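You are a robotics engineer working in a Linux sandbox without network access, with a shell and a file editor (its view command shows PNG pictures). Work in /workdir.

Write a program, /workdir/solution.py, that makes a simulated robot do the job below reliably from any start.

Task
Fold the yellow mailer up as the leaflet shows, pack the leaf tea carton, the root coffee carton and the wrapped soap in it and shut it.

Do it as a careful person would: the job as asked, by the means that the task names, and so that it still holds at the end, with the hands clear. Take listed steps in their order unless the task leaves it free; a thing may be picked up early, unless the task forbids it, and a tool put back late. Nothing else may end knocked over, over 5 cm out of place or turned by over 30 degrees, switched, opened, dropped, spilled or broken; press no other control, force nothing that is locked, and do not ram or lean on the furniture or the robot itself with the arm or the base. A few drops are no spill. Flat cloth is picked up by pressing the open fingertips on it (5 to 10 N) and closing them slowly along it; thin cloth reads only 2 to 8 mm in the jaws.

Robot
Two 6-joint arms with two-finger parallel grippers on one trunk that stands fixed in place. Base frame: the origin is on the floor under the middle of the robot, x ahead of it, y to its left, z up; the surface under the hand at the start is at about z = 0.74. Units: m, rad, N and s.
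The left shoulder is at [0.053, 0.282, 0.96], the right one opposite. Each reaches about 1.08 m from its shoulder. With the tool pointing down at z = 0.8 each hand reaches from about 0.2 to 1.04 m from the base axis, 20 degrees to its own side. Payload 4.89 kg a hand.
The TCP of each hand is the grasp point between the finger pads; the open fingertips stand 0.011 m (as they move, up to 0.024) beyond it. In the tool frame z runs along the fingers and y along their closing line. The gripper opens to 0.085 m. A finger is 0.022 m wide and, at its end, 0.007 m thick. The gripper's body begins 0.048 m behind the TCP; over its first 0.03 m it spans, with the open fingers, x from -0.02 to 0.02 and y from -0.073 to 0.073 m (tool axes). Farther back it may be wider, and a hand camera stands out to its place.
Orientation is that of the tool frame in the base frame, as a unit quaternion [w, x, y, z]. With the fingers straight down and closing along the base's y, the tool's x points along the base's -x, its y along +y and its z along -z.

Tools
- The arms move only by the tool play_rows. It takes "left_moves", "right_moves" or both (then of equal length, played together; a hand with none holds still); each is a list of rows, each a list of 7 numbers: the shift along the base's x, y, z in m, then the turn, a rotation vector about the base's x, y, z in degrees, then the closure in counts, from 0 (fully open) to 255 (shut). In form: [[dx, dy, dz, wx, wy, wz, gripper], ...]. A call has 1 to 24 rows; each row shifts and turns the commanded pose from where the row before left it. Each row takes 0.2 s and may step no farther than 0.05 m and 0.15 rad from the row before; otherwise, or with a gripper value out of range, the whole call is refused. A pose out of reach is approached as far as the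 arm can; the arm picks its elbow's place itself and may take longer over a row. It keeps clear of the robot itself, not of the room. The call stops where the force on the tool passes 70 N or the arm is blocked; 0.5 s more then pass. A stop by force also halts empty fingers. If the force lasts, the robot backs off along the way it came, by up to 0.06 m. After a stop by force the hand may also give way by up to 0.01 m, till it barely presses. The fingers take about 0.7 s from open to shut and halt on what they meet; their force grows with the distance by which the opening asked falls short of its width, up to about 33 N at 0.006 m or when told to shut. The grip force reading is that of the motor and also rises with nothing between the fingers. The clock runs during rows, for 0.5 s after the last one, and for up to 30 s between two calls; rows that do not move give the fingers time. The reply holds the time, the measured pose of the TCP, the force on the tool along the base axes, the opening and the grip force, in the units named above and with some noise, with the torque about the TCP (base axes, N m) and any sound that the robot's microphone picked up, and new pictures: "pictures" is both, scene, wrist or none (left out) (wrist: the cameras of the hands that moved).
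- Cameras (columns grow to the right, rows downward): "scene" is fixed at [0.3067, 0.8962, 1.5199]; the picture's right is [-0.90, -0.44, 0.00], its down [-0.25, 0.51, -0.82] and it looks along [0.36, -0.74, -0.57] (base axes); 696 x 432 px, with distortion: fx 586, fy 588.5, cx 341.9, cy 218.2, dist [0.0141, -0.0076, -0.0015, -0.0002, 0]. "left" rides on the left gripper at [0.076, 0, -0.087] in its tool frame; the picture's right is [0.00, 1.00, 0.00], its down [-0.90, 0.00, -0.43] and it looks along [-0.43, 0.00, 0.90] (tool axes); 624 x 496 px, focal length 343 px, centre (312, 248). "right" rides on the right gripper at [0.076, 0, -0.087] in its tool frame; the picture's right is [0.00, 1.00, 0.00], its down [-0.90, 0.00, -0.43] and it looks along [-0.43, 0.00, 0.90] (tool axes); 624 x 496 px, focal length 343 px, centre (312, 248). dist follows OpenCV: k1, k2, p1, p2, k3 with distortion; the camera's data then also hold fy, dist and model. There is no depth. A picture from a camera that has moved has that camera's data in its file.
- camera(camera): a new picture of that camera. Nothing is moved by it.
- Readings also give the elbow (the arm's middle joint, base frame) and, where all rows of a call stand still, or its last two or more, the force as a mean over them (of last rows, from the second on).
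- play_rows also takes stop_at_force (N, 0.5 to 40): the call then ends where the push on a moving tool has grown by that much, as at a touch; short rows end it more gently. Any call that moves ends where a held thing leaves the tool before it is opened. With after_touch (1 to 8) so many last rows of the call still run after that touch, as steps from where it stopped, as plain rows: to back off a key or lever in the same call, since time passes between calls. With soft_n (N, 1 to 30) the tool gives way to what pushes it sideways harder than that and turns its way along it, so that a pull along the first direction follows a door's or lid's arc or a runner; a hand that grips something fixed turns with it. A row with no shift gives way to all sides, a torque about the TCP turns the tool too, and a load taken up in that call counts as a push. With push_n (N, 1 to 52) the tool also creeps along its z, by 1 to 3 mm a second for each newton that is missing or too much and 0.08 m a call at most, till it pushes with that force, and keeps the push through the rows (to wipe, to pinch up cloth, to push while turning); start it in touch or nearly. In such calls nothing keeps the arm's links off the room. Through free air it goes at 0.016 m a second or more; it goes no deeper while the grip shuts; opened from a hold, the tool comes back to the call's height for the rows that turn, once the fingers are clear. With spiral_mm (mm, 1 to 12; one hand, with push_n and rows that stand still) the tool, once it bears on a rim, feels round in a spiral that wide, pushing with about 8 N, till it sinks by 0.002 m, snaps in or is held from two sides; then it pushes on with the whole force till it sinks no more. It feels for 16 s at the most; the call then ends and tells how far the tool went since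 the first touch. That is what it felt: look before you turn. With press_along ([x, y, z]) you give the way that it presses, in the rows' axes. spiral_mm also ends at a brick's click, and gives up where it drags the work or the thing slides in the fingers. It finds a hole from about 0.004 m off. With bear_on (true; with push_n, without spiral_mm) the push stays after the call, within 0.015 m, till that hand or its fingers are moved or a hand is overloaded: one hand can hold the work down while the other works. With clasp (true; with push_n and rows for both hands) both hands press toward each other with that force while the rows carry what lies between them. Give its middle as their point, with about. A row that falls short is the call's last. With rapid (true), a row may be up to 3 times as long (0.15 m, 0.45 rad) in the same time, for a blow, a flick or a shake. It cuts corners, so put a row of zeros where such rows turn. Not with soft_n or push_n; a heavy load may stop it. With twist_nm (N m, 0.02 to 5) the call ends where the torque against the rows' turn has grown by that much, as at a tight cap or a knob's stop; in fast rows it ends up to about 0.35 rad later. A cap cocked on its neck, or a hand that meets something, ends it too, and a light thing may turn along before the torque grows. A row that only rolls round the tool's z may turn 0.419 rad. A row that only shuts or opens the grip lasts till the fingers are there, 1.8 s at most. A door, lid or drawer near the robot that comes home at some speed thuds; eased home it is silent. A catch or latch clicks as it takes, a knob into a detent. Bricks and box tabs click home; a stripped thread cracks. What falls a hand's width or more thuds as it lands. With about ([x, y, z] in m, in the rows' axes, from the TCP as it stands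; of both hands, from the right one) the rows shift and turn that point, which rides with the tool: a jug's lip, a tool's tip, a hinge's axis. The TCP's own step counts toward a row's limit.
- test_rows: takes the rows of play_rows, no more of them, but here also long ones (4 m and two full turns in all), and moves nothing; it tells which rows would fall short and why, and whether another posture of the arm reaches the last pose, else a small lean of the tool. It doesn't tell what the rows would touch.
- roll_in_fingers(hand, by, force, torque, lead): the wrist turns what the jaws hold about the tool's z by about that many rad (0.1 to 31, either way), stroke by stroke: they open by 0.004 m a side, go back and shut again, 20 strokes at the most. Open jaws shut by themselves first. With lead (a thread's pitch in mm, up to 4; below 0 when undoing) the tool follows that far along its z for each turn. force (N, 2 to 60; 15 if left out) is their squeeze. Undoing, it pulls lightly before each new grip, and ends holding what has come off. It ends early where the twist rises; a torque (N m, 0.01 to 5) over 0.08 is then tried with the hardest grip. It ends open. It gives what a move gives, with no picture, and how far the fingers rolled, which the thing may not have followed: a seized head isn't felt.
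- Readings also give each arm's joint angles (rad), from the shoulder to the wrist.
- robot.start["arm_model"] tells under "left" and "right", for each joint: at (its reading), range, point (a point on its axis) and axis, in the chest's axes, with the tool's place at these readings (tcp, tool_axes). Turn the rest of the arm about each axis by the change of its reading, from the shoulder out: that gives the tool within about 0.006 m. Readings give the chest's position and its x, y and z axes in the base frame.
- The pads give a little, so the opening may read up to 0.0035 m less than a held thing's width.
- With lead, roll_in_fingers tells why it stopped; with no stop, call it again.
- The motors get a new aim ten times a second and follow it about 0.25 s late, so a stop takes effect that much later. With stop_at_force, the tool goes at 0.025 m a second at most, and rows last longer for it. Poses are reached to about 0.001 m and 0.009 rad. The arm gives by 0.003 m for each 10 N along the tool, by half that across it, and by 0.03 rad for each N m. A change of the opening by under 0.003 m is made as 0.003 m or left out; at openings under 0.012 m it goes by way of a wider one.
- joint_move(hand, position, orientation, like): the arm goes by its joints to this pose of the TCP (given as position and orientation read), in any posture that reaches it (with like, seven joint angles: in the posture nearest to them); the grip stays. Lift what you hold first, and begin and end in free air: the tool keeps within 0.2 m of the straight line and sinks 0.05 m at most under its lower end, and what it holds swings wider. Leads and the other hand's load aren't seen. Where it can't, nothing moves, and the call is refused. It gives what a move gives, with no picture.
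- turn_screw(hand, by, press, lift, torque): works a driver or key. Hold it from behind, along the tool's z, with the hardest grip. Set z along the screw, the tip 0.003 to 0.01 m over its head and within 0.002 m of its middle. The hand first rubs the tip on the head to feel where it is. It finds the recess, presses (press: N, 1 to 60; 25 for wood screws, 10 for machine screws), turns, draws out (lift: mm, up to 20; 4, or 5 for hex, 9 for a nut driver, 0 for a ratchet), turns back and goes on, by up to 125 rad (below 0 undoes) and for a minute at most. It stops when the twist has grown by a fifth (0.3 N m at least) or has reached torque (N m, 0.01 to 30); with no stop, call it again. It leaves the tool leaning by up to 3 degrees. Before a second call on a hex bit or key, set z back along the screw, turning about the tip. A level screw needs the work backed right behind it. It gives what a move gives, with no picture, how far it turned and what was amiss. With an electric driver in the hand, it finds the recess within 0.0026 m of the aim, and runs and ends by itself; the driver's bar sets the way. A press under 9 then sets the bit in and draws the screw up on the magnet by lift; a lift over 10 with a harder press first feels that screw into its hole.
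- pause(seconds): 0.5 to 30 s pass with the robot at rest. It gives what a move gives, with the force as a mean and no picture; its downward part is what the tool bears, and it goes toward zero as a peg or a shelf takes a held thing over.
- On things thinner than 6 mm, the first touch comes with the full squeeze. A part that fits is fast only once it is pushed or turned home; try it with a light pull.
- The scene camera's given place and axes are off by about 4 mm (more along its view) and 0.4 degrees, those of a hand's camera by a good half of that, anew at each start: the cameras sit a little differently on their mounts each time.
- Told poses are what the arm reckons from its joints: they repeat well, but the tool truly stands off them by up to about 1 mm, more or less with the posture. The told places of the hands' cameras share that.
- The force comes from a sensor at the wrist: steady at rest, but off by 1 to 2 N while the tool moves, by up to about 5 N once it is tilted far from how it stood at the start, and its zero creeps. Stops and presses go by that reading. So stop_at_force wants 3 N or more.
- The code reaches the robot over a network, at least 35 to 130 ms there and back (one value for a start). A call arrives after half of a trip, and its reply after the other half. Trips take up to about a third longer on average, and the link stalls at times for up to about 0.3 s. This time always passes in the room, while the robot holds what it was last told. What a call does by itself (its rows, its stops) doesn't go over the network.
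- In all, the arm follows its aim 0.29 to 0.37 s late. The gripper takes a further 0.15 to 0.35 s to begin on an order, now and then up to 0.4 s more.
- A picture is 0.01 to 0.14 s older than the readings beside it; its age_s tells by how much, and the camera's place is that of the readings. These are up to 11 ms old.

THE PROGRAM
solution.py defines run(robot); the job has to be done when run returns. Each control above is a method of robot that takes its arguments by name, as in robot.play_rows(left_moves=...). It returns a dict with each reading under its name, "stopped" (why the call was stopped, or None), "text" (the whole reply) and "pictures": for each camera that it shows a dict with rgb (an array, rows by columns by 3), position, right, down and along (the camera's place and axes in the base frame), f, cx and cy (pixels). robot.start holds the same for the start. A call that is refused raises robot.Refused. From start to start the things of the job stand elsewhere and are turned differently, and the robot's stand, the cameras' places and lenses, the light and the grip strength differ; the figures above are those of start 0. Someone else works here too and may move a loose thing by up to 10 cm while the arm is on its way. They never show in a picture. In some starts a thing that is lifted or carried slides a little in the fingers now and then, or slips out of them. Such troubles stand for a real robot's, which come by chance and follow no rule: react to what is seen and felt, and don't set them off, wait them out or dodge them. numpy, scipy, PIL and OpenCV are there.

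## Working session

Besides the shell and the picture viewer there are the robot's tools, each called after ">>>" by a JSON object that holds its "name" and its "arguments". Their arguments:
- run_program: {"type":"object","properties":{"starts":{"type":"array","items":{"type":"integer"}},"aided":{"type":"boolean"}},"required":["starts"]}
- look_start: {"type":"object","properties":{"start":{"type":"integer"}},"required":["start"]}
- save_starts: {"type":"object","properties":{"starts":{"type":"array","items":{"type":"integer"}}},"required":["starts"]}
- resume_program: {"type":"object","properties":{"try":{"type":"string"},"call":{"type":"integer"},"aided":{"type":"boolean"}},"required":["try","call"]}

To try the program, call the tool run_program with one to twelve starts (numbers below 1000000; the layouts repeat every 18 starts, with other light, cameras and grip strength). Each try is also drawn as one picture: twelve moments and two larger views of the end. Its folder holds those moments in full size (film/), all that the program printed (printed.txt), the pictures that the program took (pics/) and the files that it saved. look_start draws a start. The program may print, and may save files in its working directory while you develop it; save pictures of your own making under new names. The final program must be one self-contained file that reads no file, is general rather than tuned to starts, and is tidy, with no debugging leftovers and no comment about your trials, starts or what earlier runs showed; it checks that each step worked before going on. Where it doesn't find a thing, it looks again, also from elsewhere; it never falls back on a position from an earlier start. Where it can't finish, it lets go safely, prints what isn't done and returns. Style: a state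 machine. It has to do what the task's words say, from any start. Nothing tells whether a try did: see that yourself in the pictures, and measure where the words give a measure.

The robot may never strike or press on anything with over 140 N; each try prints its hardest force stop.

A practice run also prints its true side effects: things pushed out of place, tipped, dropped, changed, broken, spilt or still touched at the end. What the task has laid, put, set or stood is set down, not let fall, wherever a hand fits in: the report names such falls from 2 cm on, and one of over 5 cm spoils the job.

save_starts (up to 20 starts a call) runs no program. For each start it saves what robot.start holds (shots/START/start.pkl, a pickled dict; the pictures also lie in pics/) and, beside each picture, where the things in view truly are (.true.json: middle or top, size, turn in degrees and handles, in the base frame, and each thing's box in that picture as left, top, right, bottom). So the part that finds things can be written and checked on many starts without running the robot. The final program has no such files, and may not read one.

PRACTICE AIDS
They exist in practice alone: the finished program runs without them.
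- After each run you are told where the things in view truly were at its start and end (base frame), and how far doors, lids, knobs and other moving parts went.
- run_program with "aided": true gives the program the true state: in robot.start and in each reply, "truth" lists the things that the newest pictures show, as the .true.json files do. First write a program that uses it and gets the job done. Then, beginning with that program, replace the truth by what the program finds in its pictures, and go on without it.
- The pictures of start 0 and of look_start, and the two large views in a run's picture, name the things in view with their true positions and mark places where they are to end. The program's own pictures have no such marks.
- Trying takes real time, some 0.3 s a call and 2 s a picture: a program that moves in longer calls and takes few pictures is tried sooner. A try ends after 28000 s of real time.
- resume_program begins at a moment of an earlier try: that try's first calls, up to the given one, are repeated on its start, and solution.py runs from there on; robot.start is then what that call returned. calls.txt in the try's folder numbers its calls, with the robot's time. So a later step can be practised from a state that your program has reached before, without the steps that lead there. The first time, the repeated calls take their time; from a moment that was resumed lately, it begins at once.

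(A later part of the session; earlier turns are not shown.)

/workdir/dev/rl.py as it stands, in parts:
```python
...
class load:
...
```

```bash
cd /workdir; ls runs/053_start62 runs/053_start62/film; ls runs/053_start62/pics | tail -4; cat runs/053_start62/pics/$(ls runs/053_start62/pics | grep json | tail -1) | head -c 500; echo; sed -n '1,3p;300,303p' runs/053_start62/calls.txt | cut -c1-200; grep -il "thud\|left the tool" runs/053_*/calls.txt runs/053_*/printed.txt
```

```text
runs/053_start62:
calls.txt
film
film.png
pics
printed.txt
solution.py

runs/053_start62/film:
00_0s.png
01_57s.png
02_115s.png
03_187s.png
04_292s.png
05_360s.png
06_426s.png
07_539s.png
08_614s.png
09_647s.png
10_679s.png
11_712s.png
465_left.json
465_left.png
466_right.json
466_right.png
{"position": [0.6695, -0.2529, 1.0066], "right": [0.9999, -0.003, 0.0109], "down": [0.0055, -0.7184, -0.6956], "along": [0.0098, 0.6956, -0.7183], "f": 343.0, "cx": 312.0, "cy": 248.0, "age_s": 0.047}
1 0.1 s camera
2 0.2 s camera
3 0.3 s camera
300 495.2 s play_rows
301 495.3 s camera
302 495.6 s camera
303 495.7 s camera
```

```bash
cd /workdir && cat > dev/sheet.py <<'EOF'
import glob,json,sys,cv2,numpy as np
cells=[]
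for d in sorted(glob.glob(f'/workdir/runs/{int(sys.argv[1]):03d}_*')):
    fs=sorted(glob.glob(d+'/pics/*.json'),key=lambda f:int(f.split('/')[-1].split('_')[0])); M=[json.load(open(f)) for f in fs]
    k=[i for i,m in enumerate(M) if abs(m['position'][2]-0.978)<0.005 and m['along'][0]>0.38 and m['along'][2]<-0.87][-1]
    a=cv2.imread(fs[k][:-4]+'png')[20:320,112:512]; b=cv2.imread(fs[-1][:-4]+'png')[110:335,162:462]
    c=np.hstack([cv2.resize(a,(240,180),interpolation=cv2.INTER_AREA),cv2.resize(b,(240,180),interpolation=cv2.INTER_AREA)]); cv2.putText(c,d.split('start')[1],(4,20),0,0.7,(0,0,255),2); cells.append(c)
while len(cells)%3: cells.append(0*cells[0])
cv2.imwrite('/workdir/tmp/sheet.png',np.vstack([np.hstack(cells[i:i+3]) for i in range(0,len(cells),3)]))
EOF
python3 dev/sheet.py 53
```

```text
(no output)
```

View /workdir/tmp/sheet.png

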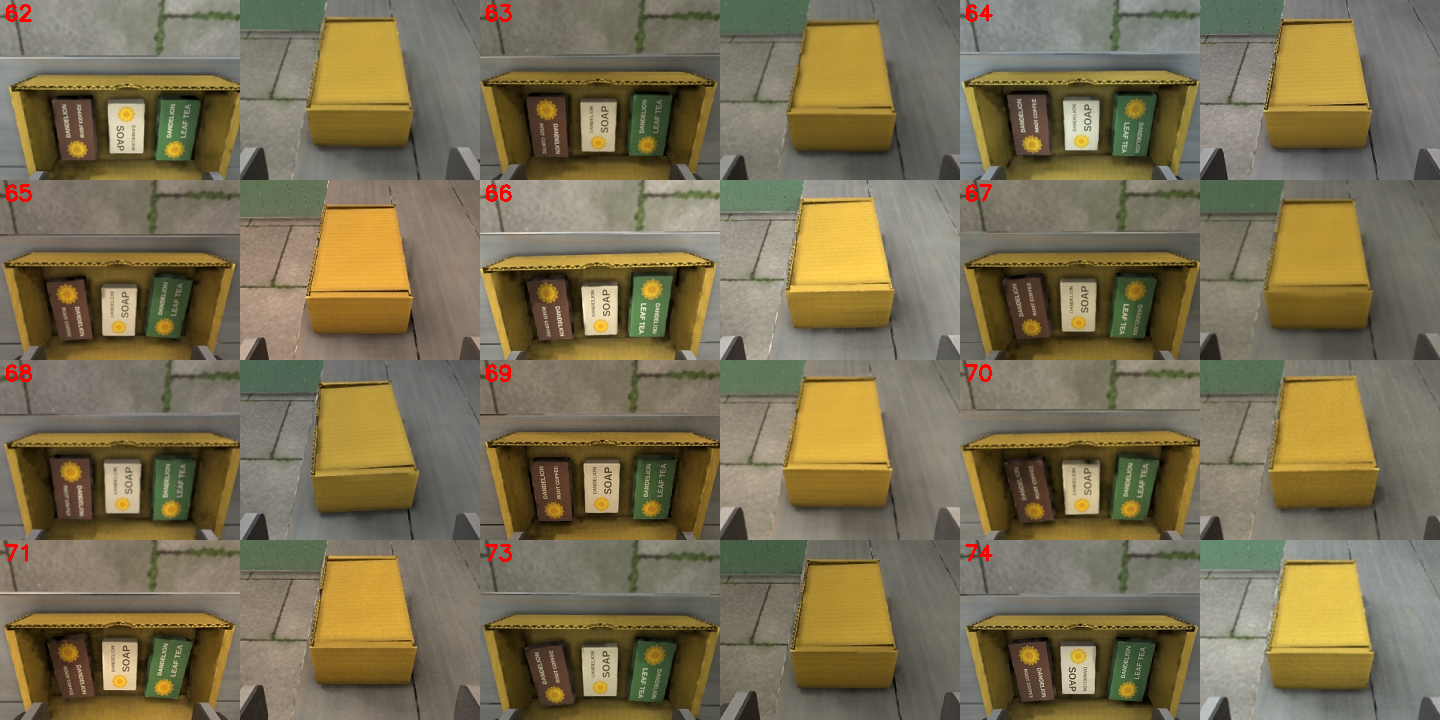

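View /workdir/runs/053_start65/film.png

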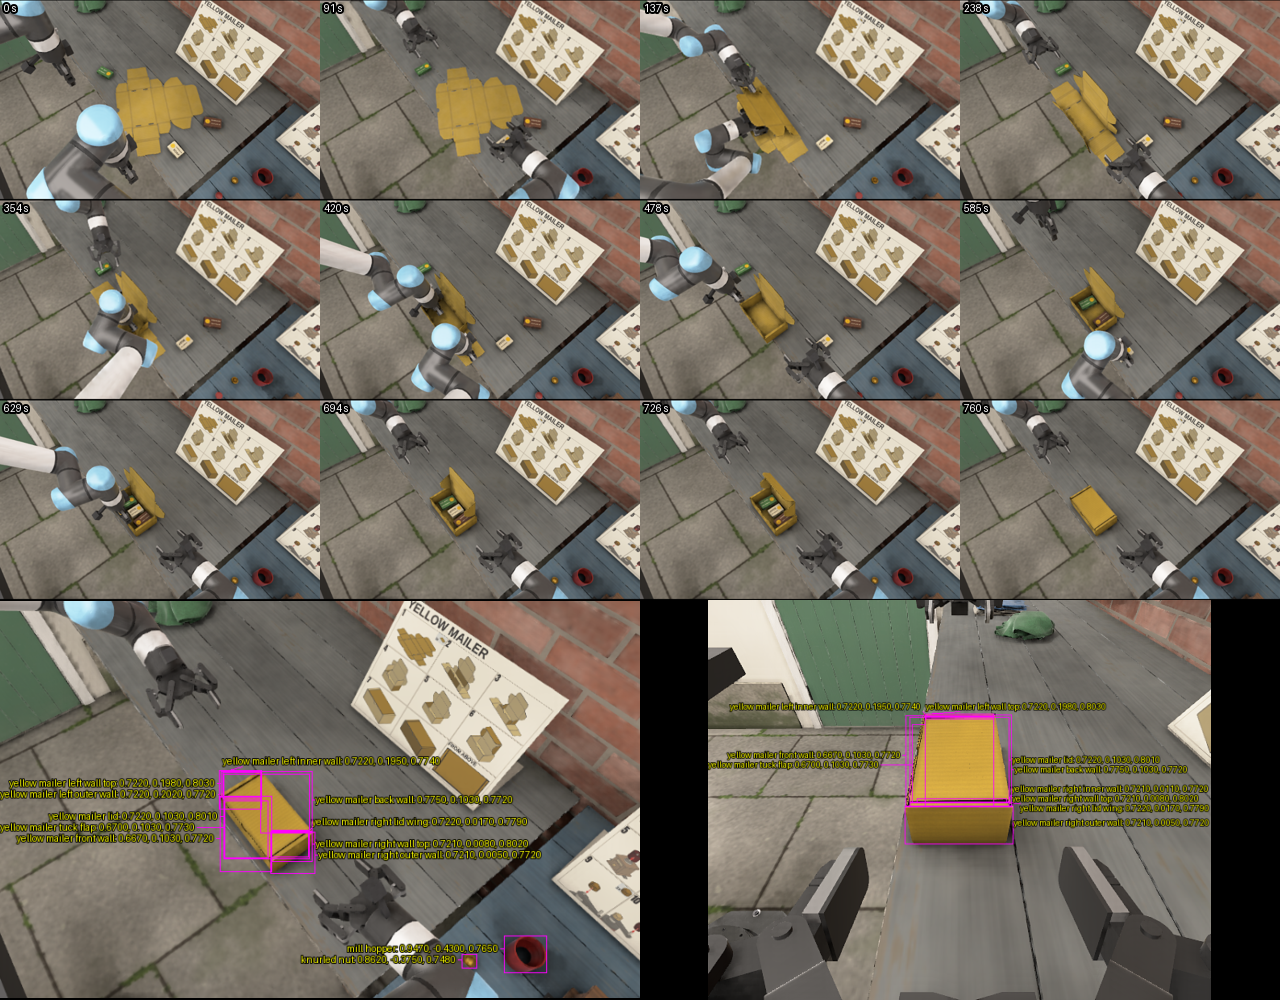

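```bash
cd /workdir && for d in runs/048_start{48,49,50,51,53,58,61}; do echo "$d: $(grep -h 'DONE \(SIDE\|PACK\|WINGS\|FLAP\|SHUT\)' $d/log.txt | while read l; do echo -n "$(echo $l | grep -o 'DONE [A-Z_]*\|at [0-9]*\|[LR]WT=[0-9]*' | tr '\n' ' ' | sed 's/DONE //')| "; done)"; done; grep -h "_side_wall:\|_pinch_wall:" runs/048_start50/log.txt runs/048_start48/log.txt | cut -c1-140
```

```text
runs/048_start48: SIDE_WALLS at 231 LWT=87 RWT=86 | PACK at 319 LWT=87 RWT=86 | WINGS at 364 LWT=87 RWT=86 | FLAP at 385 LWT=95 RWT=86 | SHUT at 411 LWT=95 RWT=86 | 
runs/048_start49: SIDE_WALLS at 286 LWT=82 RWT=81 | PACK at 376 LWT=82 RWT=81 | WINGS at 420 LWT=82 RWT=81 | FLAP at 442 LWT=82 RWT=95 | SHUT at 469 LWT=82 RWT=95 | 
runs/048_start50: SIDE_WALLS at 260 LWT=81 RWT=81 | PACK at 350 LWT=82 RWT=81 | WINGS at 394 LWT=82 RWT=81 | FLAP at 416 LWT=82 RWT=95 | SHUT at 444 LWT=82 RWT=95 | 
runs/048_start51: SIDE_WALLS at 260 LWT=85 RWT=87 | PACK at 357 LWT=85 RWT=87 | WINGS at 401 LWT=85 RWT=87 | FLAP at 422 LWT=85 RWT=95 | SHUT at 448 LWT=85 RWT=95 | 
runs/048_start53: SIDE_WALLS at 250 LWT=83 RWT=82 | PACK at 350 LWT=83 RWT=81 | WINGS at 394 LWT=83 RWT=81 | FLAP at 416 LWT=95 RWT=81 | SHUT at 443 LWT=94 RWT=81 | 
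runs/048_start58: SIDE_WALLS at 255 LWT=84 RWT=87 | PACK at 346 LWT=84 RWT=87 | WINGS at 392 LWT=84 RWT=87 | FLAP at 413 LWT=84 RWT=95 | SHUT at 439 LWT=84 RWT=95 | 
runs/048_start61: SIDE_WALLS at 280 LWT=82 RWT=82 | PACK at 367 LWT=82 RWT=82 | WINGS at 411 LWT=82 RWT=82 | FLAP at 433 LWT=95 RWT=82 | SHUT at 460 LWT=95 RWT=82 | 
357s #225   mv _side_wall:1375 L[-82.4 199.9 -11.3] F[-0.1 -0.1 -1. ] w0.0 g26.5
364s #226   mv _side_wall:1375 L[ -9.3 135.8  86.8] F[-0.   1.6  3.2] w60.5
365s #227   mv _side_wall:1375 L[ -9.1 127.5  89. ] F[-0.2  2.1  2.9] w60.5
370s #228   mv _side_wall:1376 L[-8.6 87.3 15.2] F[0.3 2.1 4. ] w28.5 g2.3
373s #229   mv _pinch_wall:1399 L[-8.7 96.6 13.2] F[ 2.   4.8 -5.9] w9.6 g21.9
376s #230   mv _side_wall:1380 L[-17.   93.5  78.6] F[ 0.  -0.1 -0.6] w0.0 g23.9
378s #231   mv _side_wall:1384 L[-16.7  91.1  64.2] F[-0.8 -1.6 11.8] w0.0 g24.6 !!heard: click, click
380s #232   mv _side_wall:1385 L[-39.4 217.6 152.3] F[ 0.1 -0.2 -0.3] w0.0 g23.6
407s #250   mv _side_wall:1375 R[ -83.8 -201.9  -11.5] F[ 1.4 -0.2 -1.3] w0.0 g26.9
414s #251   mv _side_wall:1375 R[ -10.6 -136.8   87.1] F[3.  0.2 2.1] w60.5
415s #252   mv _side_wall:1375 R[ -10.7 -128.8   89.1] F[3.4 0.3 1.7] w60.5
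420s #253   mv _side_wall:1376 R[ -9.6 -87.5  14. ] F[-0.1  1.   1.9] w28.0 !!stopped in row 20 (right hand): the held thing left the tool; 
421s #254   mv _side_wall:1376 L[ 7.2 32.9  4. ] F[-0.2 -0.6 26. ] w0.0 g23.1 R[ -9.7 -87.4  14.2] F[ 1.3  0.6 -0.4] w28.0
425s #255   mv _pinch_wall:1399 R[-10.2 -96.6  12.9] F[ 2.9 -2.1 -6.9] w9.6 g29.7
427s #256   mv _side_wall:1380 R[-18.  -95.5  78.9] F[ 0.1 -0.4 -0.6] w0.0 g25.2
429s #257   mv _side_wall:1384 R[-18.3 -93.5  65.8] F[-2.7 -0.3 14. ] w0.0 g22.5 !!heard: click, click
431s #258   mv _side_wall:1385 R[ -40.5 -219.5  150.9] F[ 0.2  0.1 -0.5] w0.0 g25.3
319s #196   mv _side_wall:1375 R[ -81.9 -202.5  -12.5] F[0.1 1.2 0.8] w0.0 g36.4
325s #197   mv _side_wall:1375 R[  -9.5 -138.4   86.6] F[ 0.4 -1.7  0.4] w60.0
326s #198   mv _side_wall:1375 R[  -9.1 -130.4   88.2] F[ 0.7 -1.7 -0.8] w59.5
331s #199   mv _side_wall:1376 R[ -8.6 -87.7  14.7] F[0.4 4.3 3.2] w28.8 g2.9
334s #200   mv _pinch_wall:1399 R[ -9.  -95.8  13.3] F[ 3.2  4.8 -5.8] w9.2 g37.1
337s #201   mv _side_wall:1380 R[-16.8 -96.4  77.6] F[ 0.3  0.4 -0.6] w0.0 g35.5
338s #202   mv _side_wall:1384 R[-17.  -94.9  65.5] F[-4.7  0.1 17.3] w0.0 g34.9 !!heard: click, click
341s #203   mv _side_wall:1385 R[ -38.6 -220.6  150.4] F[ 0.1  0.2 -0.2] w0.0 g34.5
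366s #221   mv _side_wall:1375 L[-84.3 201.7 -10.8] F[-1.2  1.9  0.9] w0.0 g36.2
372s #222   mv _side_wall:1375 L[-10.8 138.   87.1] F[-1.4  1.   0.2] w60.5
373s #223   mv _side_wall:1375 L[-11.5 129.4  89.8] F[-1.5  1.5  0.2] w60.5
378s #224   mv _side_wall:1376 L[-10.7  87.9  14.7] F[-0.8 -0.1  1.6] w28.0 !!stopped in row 20 (left hand): the held thing left the tool; t
379s #225   mv _side_wall:1376 L[-10.   88.   14.4] F[-1.6 -0.9  1. ] w28.0 R[  6.6 -37.4   4.7] F[-2.7 -7.  30.7] w0.0 g34.9
383s #226   mv _pinch_wall:1399 L[-10.7  97.5  12.4] F[ 2.   3.4 -7.3] w9.2 g44.7
385s #227   mv _side_wall:1380 L[-17.8  95.4  78.7] F[-0.6  0.5  0.1] w0.0 g36.3
387s #228   mv _side_wall:1384 L[-18.3  93.1  65.4] F[-2.3 -0.3 15.5] w0.0 g35.5 !!heard: click, click
388s #229   mv _side_wall:1385 L[-40.5 219.5 151.3] F[-0.5 -0.   0. ] w0.0 g35.8
```

```bash
cd /workdir && cmp solution.py tmp/sol_049.py && wc solution.py && cat build.sh && cat src/e_job.py
```

```text
 1562  8948 74855 solution.py
#!/bin/bash
# build.sh final | build.sh STOP_ON_FAIL(0/1) [STOP_AFTER]
cd /workdir
if [ "$1" = final ]; then cat src/*.py > solution.py; else (cat src/*.py dev/debug.py; echo "STOP_ON_FAIL=$1; STOP_AFTER='$2'"; cat dev/extra.py 2>/dev/null) > solution.py; fi
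python3 -m py_compile solution.py


# ---------------------------------------------------------------- the job

class State(Enum):
    SURVEY = "finding the mailer, the goods and the table's edge"
    MAKE_ROOM = "making room for the blank"
    BACK_WALL = "raising the back wall"
    FRONT_WALL = "raising the front wall"
    EARS = "folding the ears in"
    SIDE_WALLS = "rolling the side walls in"
    PACK = "packing the goods"
    WINGS = "folding the lid's wings"
    FLAP = "folding the tuck flap"
    SHUT = "shutting the lid"
    DONE = "done"


class Grasp(NamedTuple):
    hand: str
    pose: Pose      # in the frame of the good, as wide as the good is
    packable: bool  # whether the hand fits into the mailer with the good held so

    @property
    def heading(self):
        """The way that the fingers point, against the good's length."""
        return np.degrees(np.arctan2(self.pose.axes[1, 2], self.pose.axes[0, 2]))


TIPPING_DEPTH = 62      # table's edge to the base's middle when the front wall overhangs
OVERHANG_DEPTH = 24     # ... when the side panels overhang
SAFE_DEPTH = 75         # ... when the mailer stands wholly on the table
OVER_GOODS = 32         # a good carried this high clears the others
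OVER_WALLS = 80         # ... and the mailer's walls
DROP_X, DROP_U = 5, 30  # where a carton is set down in the mailer, with room for the fingers
SLOT_U = 57             # ... and where it is pushed to
MOST_HANDLINGS = 7      # of one good
MOST_SETBACKS = 6       # in one state
SURVEY_POSES = ((-15, 185, 270, -90), (20, 170, 110, -90), (-20, 230, 330, 0))   # x, u, z, spin
ENDS = {"front": -1, "back": 1}


class Job:
    """One method for each state. It returns when its step is seen to be done, and raises StepFailed if not.

    Flat card can't be picked off the table, so the blank is slid over the table's edge, where a finger gets under
    it. Creases spring back, so each one is overfolded and held. One hand holds the mailer while the other works.
    """

    def __init__(self, robot):
        self.hands, self.eyes, self.refused = Hands(robot), Eyes(robot), robot.Refused
        self.folds = {}         # crease angles, by panel
        self.locked = {"base"}  # the panels that can't fold any more
        self.goods = {}         # last seen places of the goods
        self.views = []         # the views in which the mailer was last found
        self.edge = None        # frame on the table's front edge, x toward the table
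        self.near = self.far = None     # the hand on the mailer's side of the robot, and the other one
        self.missed = {}        # where the last try at gripping a good failed
        self.load = None        # the good in a hand, and the grasp on it
        self.clicks_before = {}     # the clicks that had been heard before each side wall was begun
        self.finished = set()   # the parts of steps that need not be done again

    @property
    def place(self):
        return self.hands.frame

    def _unturned(self, pose):
        """A pose that goes with the mailer's position but not with its yaw."""
        return pose.seen_from(vec(0, 0, self.place[2]))

    # ---- finding the mailer

    def _find_blank(self):
        """Look for the flat blank from where the hands are, then from high over each part of the table."""
        self.hands.frame = WORK_MIDDLE
        for y in (None, 0, 250, -250):
            if y is not None:
                self.hands.move_both({hand: [overhead(y + s * 200, -70, 350)] for hand, s in SIDE.items()})
            place = find_blank(self.eyes.look())
            if place is not None:
                return place
        raise StepFailed("the blank is not to be found")

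    def _fit_mailer(self, views, guess, folds):
        """Fit the mailer to the views from a guess, and adopt the result if it settles and holds up."""
        loose = [name for name in ("back wall", "front wall") if name in folds]
        for _ in range(5):
            fit = fit_mailer(views, guess, folds, loose)
            shift, guess = np.linalg.norm(fit.values[:3] - guess), fit.values[:3]
            if shift < 3:
                break
        walls = dict(zip(loose, fit.values[3:]))
        if shift >= 3 or explained(views, mailer_faces(guess, {**folds, **walls})) < max(0.88, 1.11 - fit.share):
            return False
        walls.pop("front wall", None)   # too little of it is on the silhouette to keep its angle
        self.hands.frame, self.folds, self.views = guess, {**folds, **walls}, views
        return True

    def _track(self):
        """Correct the mailer's place, with the hands where they are."""
        if not self._fit_mailer(self.eyes.look(), self.place, self.folds):
            raise StepFailed("the mailer is not where it was")

    def _refind(self, views):
        """Find the mailer in the views, though it may have moved and its creases may stand otherwise than thought."""
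        def guesses():
            yield search_mailer(views, self.folds, self.place, 160, 60), self.folds
            folds = measure_folds(views, self.place, self.folds, self.locked)
            for _ in range(2):
                place = search_mailer(views, folds, self.place, 160, 60)
                folds = measure_folds(views, place, folds, self.locked)
                yield place, folds

        return any(self._fit_mailer(views, *guess) for guess in guesses())

    def _observe(self):
        """Take both hands to their lookouts and find the mailer, from higher up if need be."""
        for rise in (0, 0, 120, 0):
            before = self.place
            self.hands.move_both({hand: [self._unturned(lookout(s).shifted(z=rise))] for hand, s in SIDE.items()})
            views = self.eyes.look()
            settled = self._fit_mailer(views, before, self.folds) and np.linalg.norm(self.place - before) < 8
            if (settled or self._refind(views)) and not rise and np.linalg.norm(self.place - before) < 20:
                return
        raise StepFailed("the mailer is not to be found")

    def _angle(self, panel):
        self.folds[panel] = measure_fold(self.views, self.place, self.folds, panel)
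        return self.folds[panel]

    def _confirm(self, expected, tolerance):
        """Look whether the creases stand at the expected angles."""
        self.folds.update(expected)
        self._observe()
        wrong = [f"the {panel} stands at {self.folds[panel]:.0f} degrees"
                 for panel, angle in expected.items() if abs(self._angle(panel) - angle) > tolerance]
        if wrong:
            raise StepFailed(" and ".join(wrong))

    # ---- holding and sliding the mailer

    def _press(self, poses, force):
        """Bear down with about force N a hand on what the fingertips touch at these poses."""
        hands = self.hands
        hands.move_both({hand: [pose.shifted(z=25)] for hand, pose in poses.items()})
        hands.move_both({hand: [pose.shifted(z=12)] for hand, pose in poses.items()}, step=10)
        unloaded = {hand: hands.force(hand)[2] for hand in poses}
        hands.move_both({hand: [pose.shifted(z=-force / 4)] for hand, pose in poses.items()}, step=6)
        for _ in range(4):
            missing = {hand: force - (hands.force(hand)[2] - unloaded[hand]) for hand in poses}
            if max(missing.values()) < 0.2 * force:
                return
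            hands.move_both({hand: [hands.pose(hand).shifted(z=-np.clip(missing[hand] / 3, 0, 4))] for hand in poses})
        raise StepFailed("the fingers find nothing to bear on")

    def _check_hold(self, hand, pose):
        self._track()
        if np.linalg.norm(self.hands.tip(hand) - pose.tip) > 9:
            raise StepFailed(f"the {hand} hand holds the mailer in the wrong place")

    def _hold_down(self, hand, pose, force):
        above = pose.shifted(x=-20, z=110)
        self.hands.move(hand, stand_by(SIDE[hand], pose.axes, pose.width), above)
        self._track()
        self._press({hand: pose}, force)
        self._check_hold(hand, pose)

    def _pin_base(self, hand):
        """Hold the base with the shut fingers, which leaves room for the other hand."""
        self._hold_down(hand, pinning(SIDE[hand]), 25)

    def _lift_off(self, *holders):
        poses = {hand: self.hands.pose(hand) for hand in holders}
        self.hands.move_both({hand: [pose.shifted(z=15), pose.shifted(z=30), pose.shifted(x=-20, z=120),
                                     stand_by(SIDE[hand], pose.axes, pose.width)] for hand, pose in poses.items()})

    def _hold_side(self, hand, u):
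        s = SIDE[hand]
        self.hands.move(hand, on_side_wall(s, u).shifted(y=s * 60, z=35))
        self._track()
        self._press({hand: on_side_wall(s, u)}, 24)
        self._check_hold(hand, on_side_wall(s, u))

    def _release_side(self, hand):
        pose = self.hands.pose(hand)
        self.hands.move(hand, pose.shifted(z=25), pose.shifted(y=SIDE[hand] * 80, z=45), step=20)

    def _at_depth(self, depth):
        """The place square to the table's edge and that far in from it, straight across from the present one."""
        across = seen_from(vec(*self.place[:2], 0), self.edge)[1]
        return vec(*placed(vec(depth, across, 0), self.edge)[:2], self.edge[2])

    def _slide(self, depth, slack, skew):
        """Slide the mailer under the fingertips to that depth, within slack mm, and square within skew degrees."""
        def target():
            place = self._at_depth(depth)
            return place if len(grips) == 2 else vec(*place[:2], self.place[2])    # one fingertip can't turn it

        def arrived(slack=slack, skew=skew):
            return apart(target(), self.place) < slack and abs(wrap(target()[2] - self.place[2])) < skew

        hands = self.hands
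        grips = {hand: on_base(5, s * 185, leaning(15), 0) for hand, s in SIDE.items()
                 if self.folds.get(f"{hand} outer wall", 0) < 15}
        if len(grips) < 2:
            hand = self.far if self.near in grips else self.near
            grips[hand] = pinning(SIDE[hand])
        for _ in range(3):
            if arrived():
                return
            hands.move_both({hand: [stand_by(SIDE[hand], grip.axes, 0), grip.shifted(x=-20, z=110)]
                             for hand, grip in grips.items()})
            self._track()
            self._press(grips, 11)
            for _ in range(4):
                goal = target()
                goal[2] = self.place[2] + np.clip(wrap(goal[2] - self.place[2]), -40, 40)
                way = np.linspace(self.place, goal, 2 + int(abs(goal[2] - self.place[2]) / 3))[1:]
                hands.move_both({hand: [hands.pose(hand).placed(place).seen_from(self.place) for place in way]
                                 for hand in grips}, step=10)
                hands.frame = goal
                self._track()
                if arrived(2, 0.7) or abs(wrap(target()[2] - self.place[2])) > 10:
                    break
            self._lift_off(*grips)
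            self._observe()
        if not arrived():
            raise StepFailed("the mailer does not slide to its place")

    def _square_box(self):
        """See to it that the folded box stands square and wholly on the table; it is shoved by a side wall."""
        hands, hand = self.hands, self.near
        grip = Pose(vec(-25, SIDE[hand] * 95, 45), leaning(15), 30)
        above, pinch = grip.shifted(x=-15, z=60), grip.opened(0)
        for _ in range(4):
            goal = self._at_depth(SAFE_DEPTH)
            goal[2] = self.place[2] + wrap(goal[2] - self.place[2])
            if apart(goal, self.place) < 14 and abs(goal[2] - self.place[2]) < 8:
                return
            hands.move(hand, stand_by(SIDE[hand], grip.axes, grip.width), above)
            self._track()
            hands.move(hand, grip, pinch, pinch, pinch, pinch, step=15)
            way = np.linspace(self.place, goal, 7)[1:]
            hands.move(hand, *[pinch.placed(place).seen_from(self.place) for place in way], step=10, swing=3)
            hands.frame = goal
            hands.move(hand, grip, grip, grip, grip, above, stand_by(SIDE[hand], grip.axes, grip.width))
            self._observe()
        raise StepFailed("the box does not slide to its place")

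    # ---- handling the goods

    def _feel_edge(self, hand):
        """A point of the table's front edge beside the blank, found by a light touch."""
        hands = self.hands
        for ahead in (-215, -265, -315):
            start = Pose(vec(ahead, SIDE[hand] * 265, -8), DOWN, 0)
            hands.move(hand, start.shifted(z=120), start.shifted(z=30))
            if hands.move(hand, start, step=6, touch=4):
                hands.move(hand, start.shifted(z=40))
                continue
            touched = hands.move(hand, start.shifted(x=200), step=9, touch=4)
            point = placed(hands.tip(hand) + vec(PAD_HALF, 0, 0), hands.frame)
            hands.move(hand, hands.pose(hand).shifted(x=-25), hands.pose(hand).shifted(x=-25, z=150))
            if touched:
                return point
        raise StepFailed("the table's edge is not to be felt")

    def _in_mailer_frame(self, place):
        x, y, _ = seen_from(vec(*place[:2], 0), self.place)
        return vec(x, y, wrap(place[2] - self.place[2], 180))

    def _inside(self, place):
        x, y, _ = self._in_mailer_frame(place)
        return abs(x) < HALF_DEPTH and abs(y) < HALF_WIDTH

    def _side_of(self, place):
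        return "left" if self._in_mailer_frame(place)[1] > 0 else "right"

    def _hand_for(self, place):
        return self.near if self._inside(place) else self._side_of(place)

    def _floor(self, place):
        return CARD if self._inside(place) else 0.0

    def _carry_height(self, place):
        return OVER_WALLS if self._inside(place) else OVER_GOODS

    def _on_good(self, pose, place, floor):
        """A pose given in the frame of a good at place and at that height, in the mailer's frame."""
        return pose.shifted(z=floor).placed(place).seen_from(self.place)

    def _make_way(self, *which):
        """Take each of these hands that is over the mailer back to its own side."""
        for hand in which:
            if SIDE[hand] * self.hands.pose(hand).tip[1] < 150:
                self.hands.move(hand, self._unturned(overhead(SIDE[hand] * 260)))

    def _find_good(self, good):
        """Look for a good where it was last seen, then in and all round the mailer; returns its place."""
        last = self.goods.get(good)
        first = "left" if last is None else self._hand_for(last)
        looks = [(hand, overhead(SIDE[hand] * u, x))
                 for x, u in ((0, 260), (-80, 400)) for hand in (first, OTHER[first])]
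< truncated lines 311-497 >
...om for the {good.name}")

    def _put_in(self):
        """Set the held good down in the mailer."""
        good, grasp = self.load
        self._track()
        self._carry(self.hands.pose(grasp.hand).shifted(y=-SIDE[grasp.hand] * 60))
        self._set_down(vec(*placed(vec(DROP_X, DROP_U * good.slot, 0), self.place)[:2], self.place[2] - grasp.heading))

    def _push_aside(self, good):
        """Push a carton that lies in the mailer toward its side wall with the flat of a finger, which squares it."""
        hands, hand = self.hands, self._hand_for(self.goods[good])
        x, y, yaw = self._in_mailer_frame(self.goods[good])
        touching = good.width / 2 + FINGER
        beside = Pose(vec(x + 2, y - good.slot * (touching + 8 + abs(yaw) / 3), 12), leaning(15), 0)
        pushed = Pose(vec(DROP_X + 2, good.slot * (SLOT_U - touching), 12), leaning(15), 0)
        self._make_way(OTHER[hand])
        hands.move(hand, *[beside.shifted(x=-8, z=60)] * 3, beside.shifted(z=20))
        hands.move(hand, beside, pushed, step=6)
        hands.move(hand, pushed.shifted(y=-5 * good.slot), beside.shifted(x=-10, z=80))

    def _stowed(self, good):
        """Whether a good lies in the mailer, clear of where the flap and the wings come in."""
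        x, y, _ = good.faces(self._in_mailer_frame(self.goods[good]))[0].T
        return -46 < x.min() and x.max() < 58 and np.abs(y).max() < 86

    def _pack_good(self, good):
        """Bring a good to its slot in the mailer; in the end any place in it that lets the lid shut will do."""
        for handlings in range(MOST_HANDLINGS + 1):
            x, y, yaw = self._in_mailer_frame(self._find_good(good))
            in_slot = good.slot * y > SLOT_U - 5 if good.slot else abs(y) < 15
            if handlings == MOST_HANDLINGS or in_slot and self._stowed(good):
                break
            if abs(x - DROP_X) < 12 and 10 < good.slot * y < SLOT_U - 3 and abs(yaw) < 25:
                self._push_aside(good)
            elif self._pick(good):
                self._carry_beside()
                self._check_seat()
                if self.load[1].packable:
                    self._put_in()
                else:
                    self._put_by()
        if not self._stowed(good):
            raise StepFailed(f"the {good.name} does not get to its place")

    def _clear_good(self, good):
        """See to it that a good is out of the blank's way, and lies so that it can be packed later."""
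        for _ in range(MOST_HANDLINGS):
            grasp = self._choose_grasp(good, self.goods[good])
            if grasp and grasp.packable and not any(
                    self._in_the_way(point, 8) for point in good.faces(self.goods[good])[0][::3]):
                return
            if self._pick(good):
                self._put_by()
            self._find_good(good)
        raise StepFailed(f"the {good.name} does not get out of the way")

    def _once(self, step, part):
        """Do a part of a step, unless it was done before a setback."""
        if (step, part) not in self.finished:
            step(part)
            self.finished.add((step, part))

    # ---- the states

    def survey(self):
        hands, rough = self.hands, self._find_blank()
        hands.frame = vec(*rough[:2], 0)
        views = []
        for x, u, z, spin in SURVEY_POSES:
            hands.move_both({hand: [Pose(vec(x, s * u, z), turn(z=s * spin) @ DOWN, 85)] for hand, s in SIDE.items()})
            views += self.eyes.look(*(HANDS if spin else CAMERAS))
        place = self.eyes.learn(views, rough)
        left, right = (self._feel_edge(hand) for hand in HANDS)
        self.edge = vec(*right[:2], np.degrees(np.arctan2(right[0] - left[0], left[1] - right[1])))
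        hands.frame = place
        self.near = "left" if place[1] > 0 else "right"
        self.far = OTHER[self.near]
        return State.MAKE_ROOM

    def make_room(self):
        for good in GOODS:
            self._find_good(good)
        for good in GOODS:
            self._clear_good(good)
        self._observe()
        return State.BACK_WALL

    def back_wall(self):
        hands, near, far, s = self.hands, self.near, self.far, SIDE[self.near]
        self._slide(TIPPING_DEPTH, 2.5, 1.2)
        rod, tipper = Pose(vec(170, s * 78, 32), sideways(s, 25), 0), on_base(-100, 0, leaning(68), 85)
        hands.move_both({near: [rod.shifted(x=-40, y=s * 115, z=80), rod.shifted(y=s * 85, z=20)],
                         far: [stand_by(-s, leaning(40), 85), tipper.shifted(x=-10, z=110), tipper.shifted(z=40)]})
        self._track()
        hands.move_both({near: [rod.shifted(y=s * 82)], far: [tipper.shifted(z=7)]})
        hands.move(far, tipper.shifted(z=-16), step=4)
        hands.move(near, rod, step=20)
        hands.move(far, tipper.shifted(z=27), step=6)
        self._press({far: tipper.shifted(x=80)}, 28)

        def wall(angle, radius, u=65, dip=70):
            return behind_wall(1, angle, radius, s * u, sideways(s, dip))

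        hands.move(near, *[behind_lid(s, angle) for angle in range(22, 128, 7)])
        hands.move(near, wall(135, 122, 78, 45), wall(135, 115, 70), wall(132, 60), wall(132, 48), step=10)
        hands.move(near, *[wall(angle, 48) for angle in range(138, 163, 6)])
        hands.pause(4)
        hands.move(near, wall(150, 48), wall(140, 48), wall(132, 48), wall(132, 115, 70), wall(132, 122, 104, 45),
                   behind_lid(s, 126, 104), step=15)
        hands.move(near, *[behind_lid(s, angle, 104) for angle in range(120, 69, -10)],
                   behind_lid(s, 70, 194))
        hands.move(far, tipper.shifted(x=80, z=9), tipper.shifted(x=65, z=22), tipper.shifted(z=30),
                   tipper.shifted(x=-10, z=110), stand_by(-s, leaning(40), 85))
        self._confirm({"back wall": 89}, 14)
        return State.FRONT_WALL

    def front_wall(self):
        hands, near, far, s = self.hands, self.near, self.far, SIDE[self.far]
        self._slide(TIPPING_DEPTH, 6, 3)
        self._hold_down(near, on_base(19, -s * 35, leaning(12), 85), 28)

        def wall(angle):
            return behind_wall(-1, angle, 50, s * 55, leaning(60))

        below = Pose(vec(-100, s * 55, -30), leaning(60), 0)
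        hands.move(far, stand_by(s, leaning(40), 0), below.shifted(x=-35, y=s * 40, z=130), below.shifted(x=-35, z=50),
                   below.shifted(x=-35), below, *[wall(angle) for angle in range(0, 163, 9)])
        hands.pause(4)
        hands.move(far, *[wall(angle) for angle in range(150, 69, -10)], below.shifted(x=-30, y=s * 25, z=90),
                   below.shifted(x=-20, y=s * 120, z=150), stand_by(s, leaning(40), 0))
        self._lift_off(near)
        self._confirm({"front wall": 87}, 15)
        return State.EARS

    def ears(self):
        for hand in (self.far, self.near):
            self._once(self._fold_ears, hand)
        return State.SIDE_WALLS

    def _fold_ears(self, hand):
        hands, s = self.hands, SIDE[hand]
        self._slide(OVERHANG_DEPTH, 6, 4)
        self._pin_base(OTHER[hand])
        hands.move(hand, stand_by(s, splayed(s, 52, 8), 0), Pose(vec(-110, s * 190, 70), splayed(s, 52, 8), 0))
        for end in ENDS.values():
            way_in, way_out = ear_strokes(s, end)
            hands.move(hand, *way_in[:2])
            hands.move(hand, *way_in[2:], step=10)
            hands.pause(3)
            hands.move(hand, *way_out, *upright_stroke(s, end), step=22)
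        hands.move(hand, lookout(s))
        self._lift_off(OTHER[hand])
        self._confirm({f"{hand} {end} ear": 88 for end in ENDS}, 25)

    def side_walls(self):
        for hand in (self.near, self.far):
            self._once(self._side_wall, hand)
        return State.PACK

    def _side_wall(self, hand):
        hands, s = self.hands, SIDE[hand]
        clicks = self.clicks_before.setdefault(hand, hands.clicks)
        if self.folds.get(f"{hand} wall top", 0) + self.folds.get(f"{hand} inner wall", 0) < 50:
            self._slide(OVERHANG_DEPTH, 3.5, 1.2)
            raising, rolling = raise_side_stroke(s), roll_side_stroke(s, 10)
        else:
            raising, rolling = regain_side_stroke(s), roll_side_stroke(s, 120)
        self._pin_base(OTHER[hand])
        hands.move(hand, stand_by(s, leaning(40), 0), *raising, step=30)
        hands.move(hand, *rolling)
        self.folds.update(side_folds(hand, 90, 180))
        pinch = Pose(vec(ROLL_X, s * 95.2, 9), leaning(8), 0)
        self._pinch_wall(hand, pinch)
        hands.move(hand, *[pinch.opened(25)] * 3, pinch.shifted(x=-8, z=71).opened(25),
                   *[pinch.shifted(x=-8, z=69)] * 3)
        for height in (49, 46, 43, 40):
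            if hands.clicks < clicks + 2:
                hands.move(hand, pinch.shifted(x=-8, y=-s * 1.2, z=height), step=4)
        hands.move(hand, pinch.shifted(x=-15, z=100), stand_by(s, leaning(8), 0))
        self._lift_off(OTHER[hand])
        self._confirm({f"{hand} outer wall": 90}, 8)
        if hands.clicks == clicks:
            raise StepFailed(f"the tabs of the {hand} wall did not click home")
        square = {**side_folds(hand, 90, 180), **{f"{hand} {end} ear": 90 for end in ENDS}}
        self.folds.update(square)
        self.locked.update(square)

    def _pinch_wall(self, hand, pinch):
        """Squeeze the inner wall against the outer one. Lifting and rocking ease its tabs across the base."""
        hands, s = self.hands, SIDE[hand]
        eased = pinch.shifted(z=7)
        for _ in range(3):
            hands.move(hand, *[pinch.shifted(y=-s * 7.2).opened(26)] * 2, *[pinch] * 3, eased, step=2)
            if hands.width(hand) > 4 * CARD:
                hands.move(hand, eased._replace(axes=splayed(s, 8, 8)), eased, swing=2)
            if hands.width(hand) < 4 * CARD:
                return
        raise StepFailed(f"the {hand} inner wall is wedged")

    def pack(self):
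        self._square_box()
        for good in GOODS:
            self._once(self._pack_good, good)
        for good in GOODS:
            self._find_good(good)
            if not self._stowed(good):
                self.finished.discard((self._pack_good, good))
                raise StepFailed(f"the {good.name} has shifted in the mailer")
        self._make_way(*HANDS)
        self._observe()
        return State.WINGS

    def wings(self):
        for hand in (self.far, self.near):
            self._once(self._fold_wing, hand)
        return State.FLAP

    def _fold_wing(self, hand):
        hands, s = self.hands, SIDE[hand]
        self._square_box()
        self._hold_down(OTHER[hand], on_front_wall(), 28)
        hands.move(hand, on_wing(s, 0).shifted(x=22, y=s * 55), on_wing(s, 0).shifted(x=22))
        hands.move(hand, *[on_wing(s, angle) for angle in (*range(0, 111, 10), *range(115, 161, 5), 160, 160)], step=10)
        hands.pause(3)
        hands.move(hand, *[on_wing(s, angle) for angle in range(155, 79, -5)], on_wing(s, 80).shifted(y=s * 80),
                   step=20)
        self._lift_off(OTHER[hand])
        self._confirm({f"{hand} wing": 92}, 22)

    def flap(self):
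        hands, hand, s = self.hands, self.near, SIDE[self.near]
        self._square_box()
        self._hold_side(self.far, 90)
        start = max(0, self.folds.get("flap", 0))
        above = on_flap(s, start, 85, 45)
        hands.move(hand, above.shifted(x=-50, y=s * 170), above, on_flap(s, start, 25, 45))
        hands.move(hand, *[on_flap(s, start, 25, width) for width in (30, 15, 0, 0, 0)])
        if hands.width(hand) < 1.5:
            raise StepFailed("the flap is not between the fingers")
        hands.move(hand, *[on_flap(s, angle, 25, 0) for angle in range(5, 86, 5) if angle > start or angle == 85])
        hands.pause(2)
        hands.move(hand, *[on_flap(s, angle, 25, 0) for angle in range(80, 49, -5)],
                   *[on_flap(s, 50, 25, width) for width in (15, 30, 30, 30)], on_flap(s, 50, 85, 30),
                   on_flap(s, 50, 85, 30).shifted(y=s * 190))
        self._release_side(self.far)
        self._confirm({"flap": 46}, 20)
        return State.SHUT

    def shut(self):
        hands, hand, s = self.hands, self.near, SIDE[self.near]
        self._hold_side(self.far, 96)
        start = np.clip(90 - self.folds.get("lid", 0), 24, 90)
        closing = [astride_flap(s, rise) for rise in np.linspace(start, 24, 23)]
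        above = closing[0].shifted(z=35)
        hands.move(hand, above.shifted(x=-50, y=s * 190), above)
        hands.move(hand, *closing, step=10)
        hands.move(hand, on_lid(s, 22, 28, 50), on_lid(s, 18, 15), *[on_lid(s, rise) for rise in (10, 7, 4, 2, 0)],
                   on_lid(s, 0).shifted(z=-4))
        hands.pause(4)
        hands.move(hand, on_lid(s, 0).shifted(z=30), on_lid(s, 0).shifted(y=s * 100, z=110))
        self._release_side(self.far)
        self.folds["flap"] = 90
        self._confirm({"lid": 90}, 7)
        return State.DONE

    # ---- after a failure

    def let_go(self):
        """Set down what a hand holds and take both hands off the work, as far as that can be done."""
        hands = self.hands
        with suppress(StepFailed, self.refused):
            if self.load:
                self._carry_beside()
                self._put_by()
        with suppress(StepFailed, self.refused):
            if self.load:
                self._lower(hands.pose(self.load[1].hand).at_height(10))
                self._release()
        self.load, hands.carrying = None, False
        for hand in sorted(HANDS, key=lambda hand: hands.force(hand)[2]):
            pose = hands.pose(hand)
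            with suppress(StepFailed, self.refused):
                if pose.tip[2] < (140 if SIDE[hand] * pose.tip[1] > 200 else 240):
                    opened = pose.opened(max(pose.width, 20))
                    clear = opened.shifted(*(vec(0, 0, 12) - 90 * pose.axes[:, 2]))
                    hands.move(hand, opened, opened, opened.shifted(z=12), clear,
                               clear.at_height(max(180, clear.tip[2])), step=20)
            with suppress(StepFailed, self.refused):
                hands.move(hand, self._unturned(overhead(SIDE[hand] * 260)))

    def take_stock(self):
        """Find the mailer and measure its creases anew."""
        self._observe()
        self.folds = measure_folds(self.views, self.place, self.folds, self.locked)


def run(robot):
    job, state, setbacks = Job(robot), State.SURVEY, 0
    while state is not State.DONE and setbacks < MOST_SETBACKS:
        try:
            if setbacks and state is not State.SURVEY:
                job.take_stock()
            state, setbacks = getattr(job, state.name.lower())(), 0
        except (StepFailed, robot.Refused) as trouble:
            print(f"Setback while {state.value}: {trouble}.")
            setbacks += 1
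            job.let_go()
    undone = [step.value for step in list(State)[list(State).index(state):-1]]
    print(f"Not done: {'; '.join(undone)}." if undone else "The mailer is folded, packed and shut.")
```

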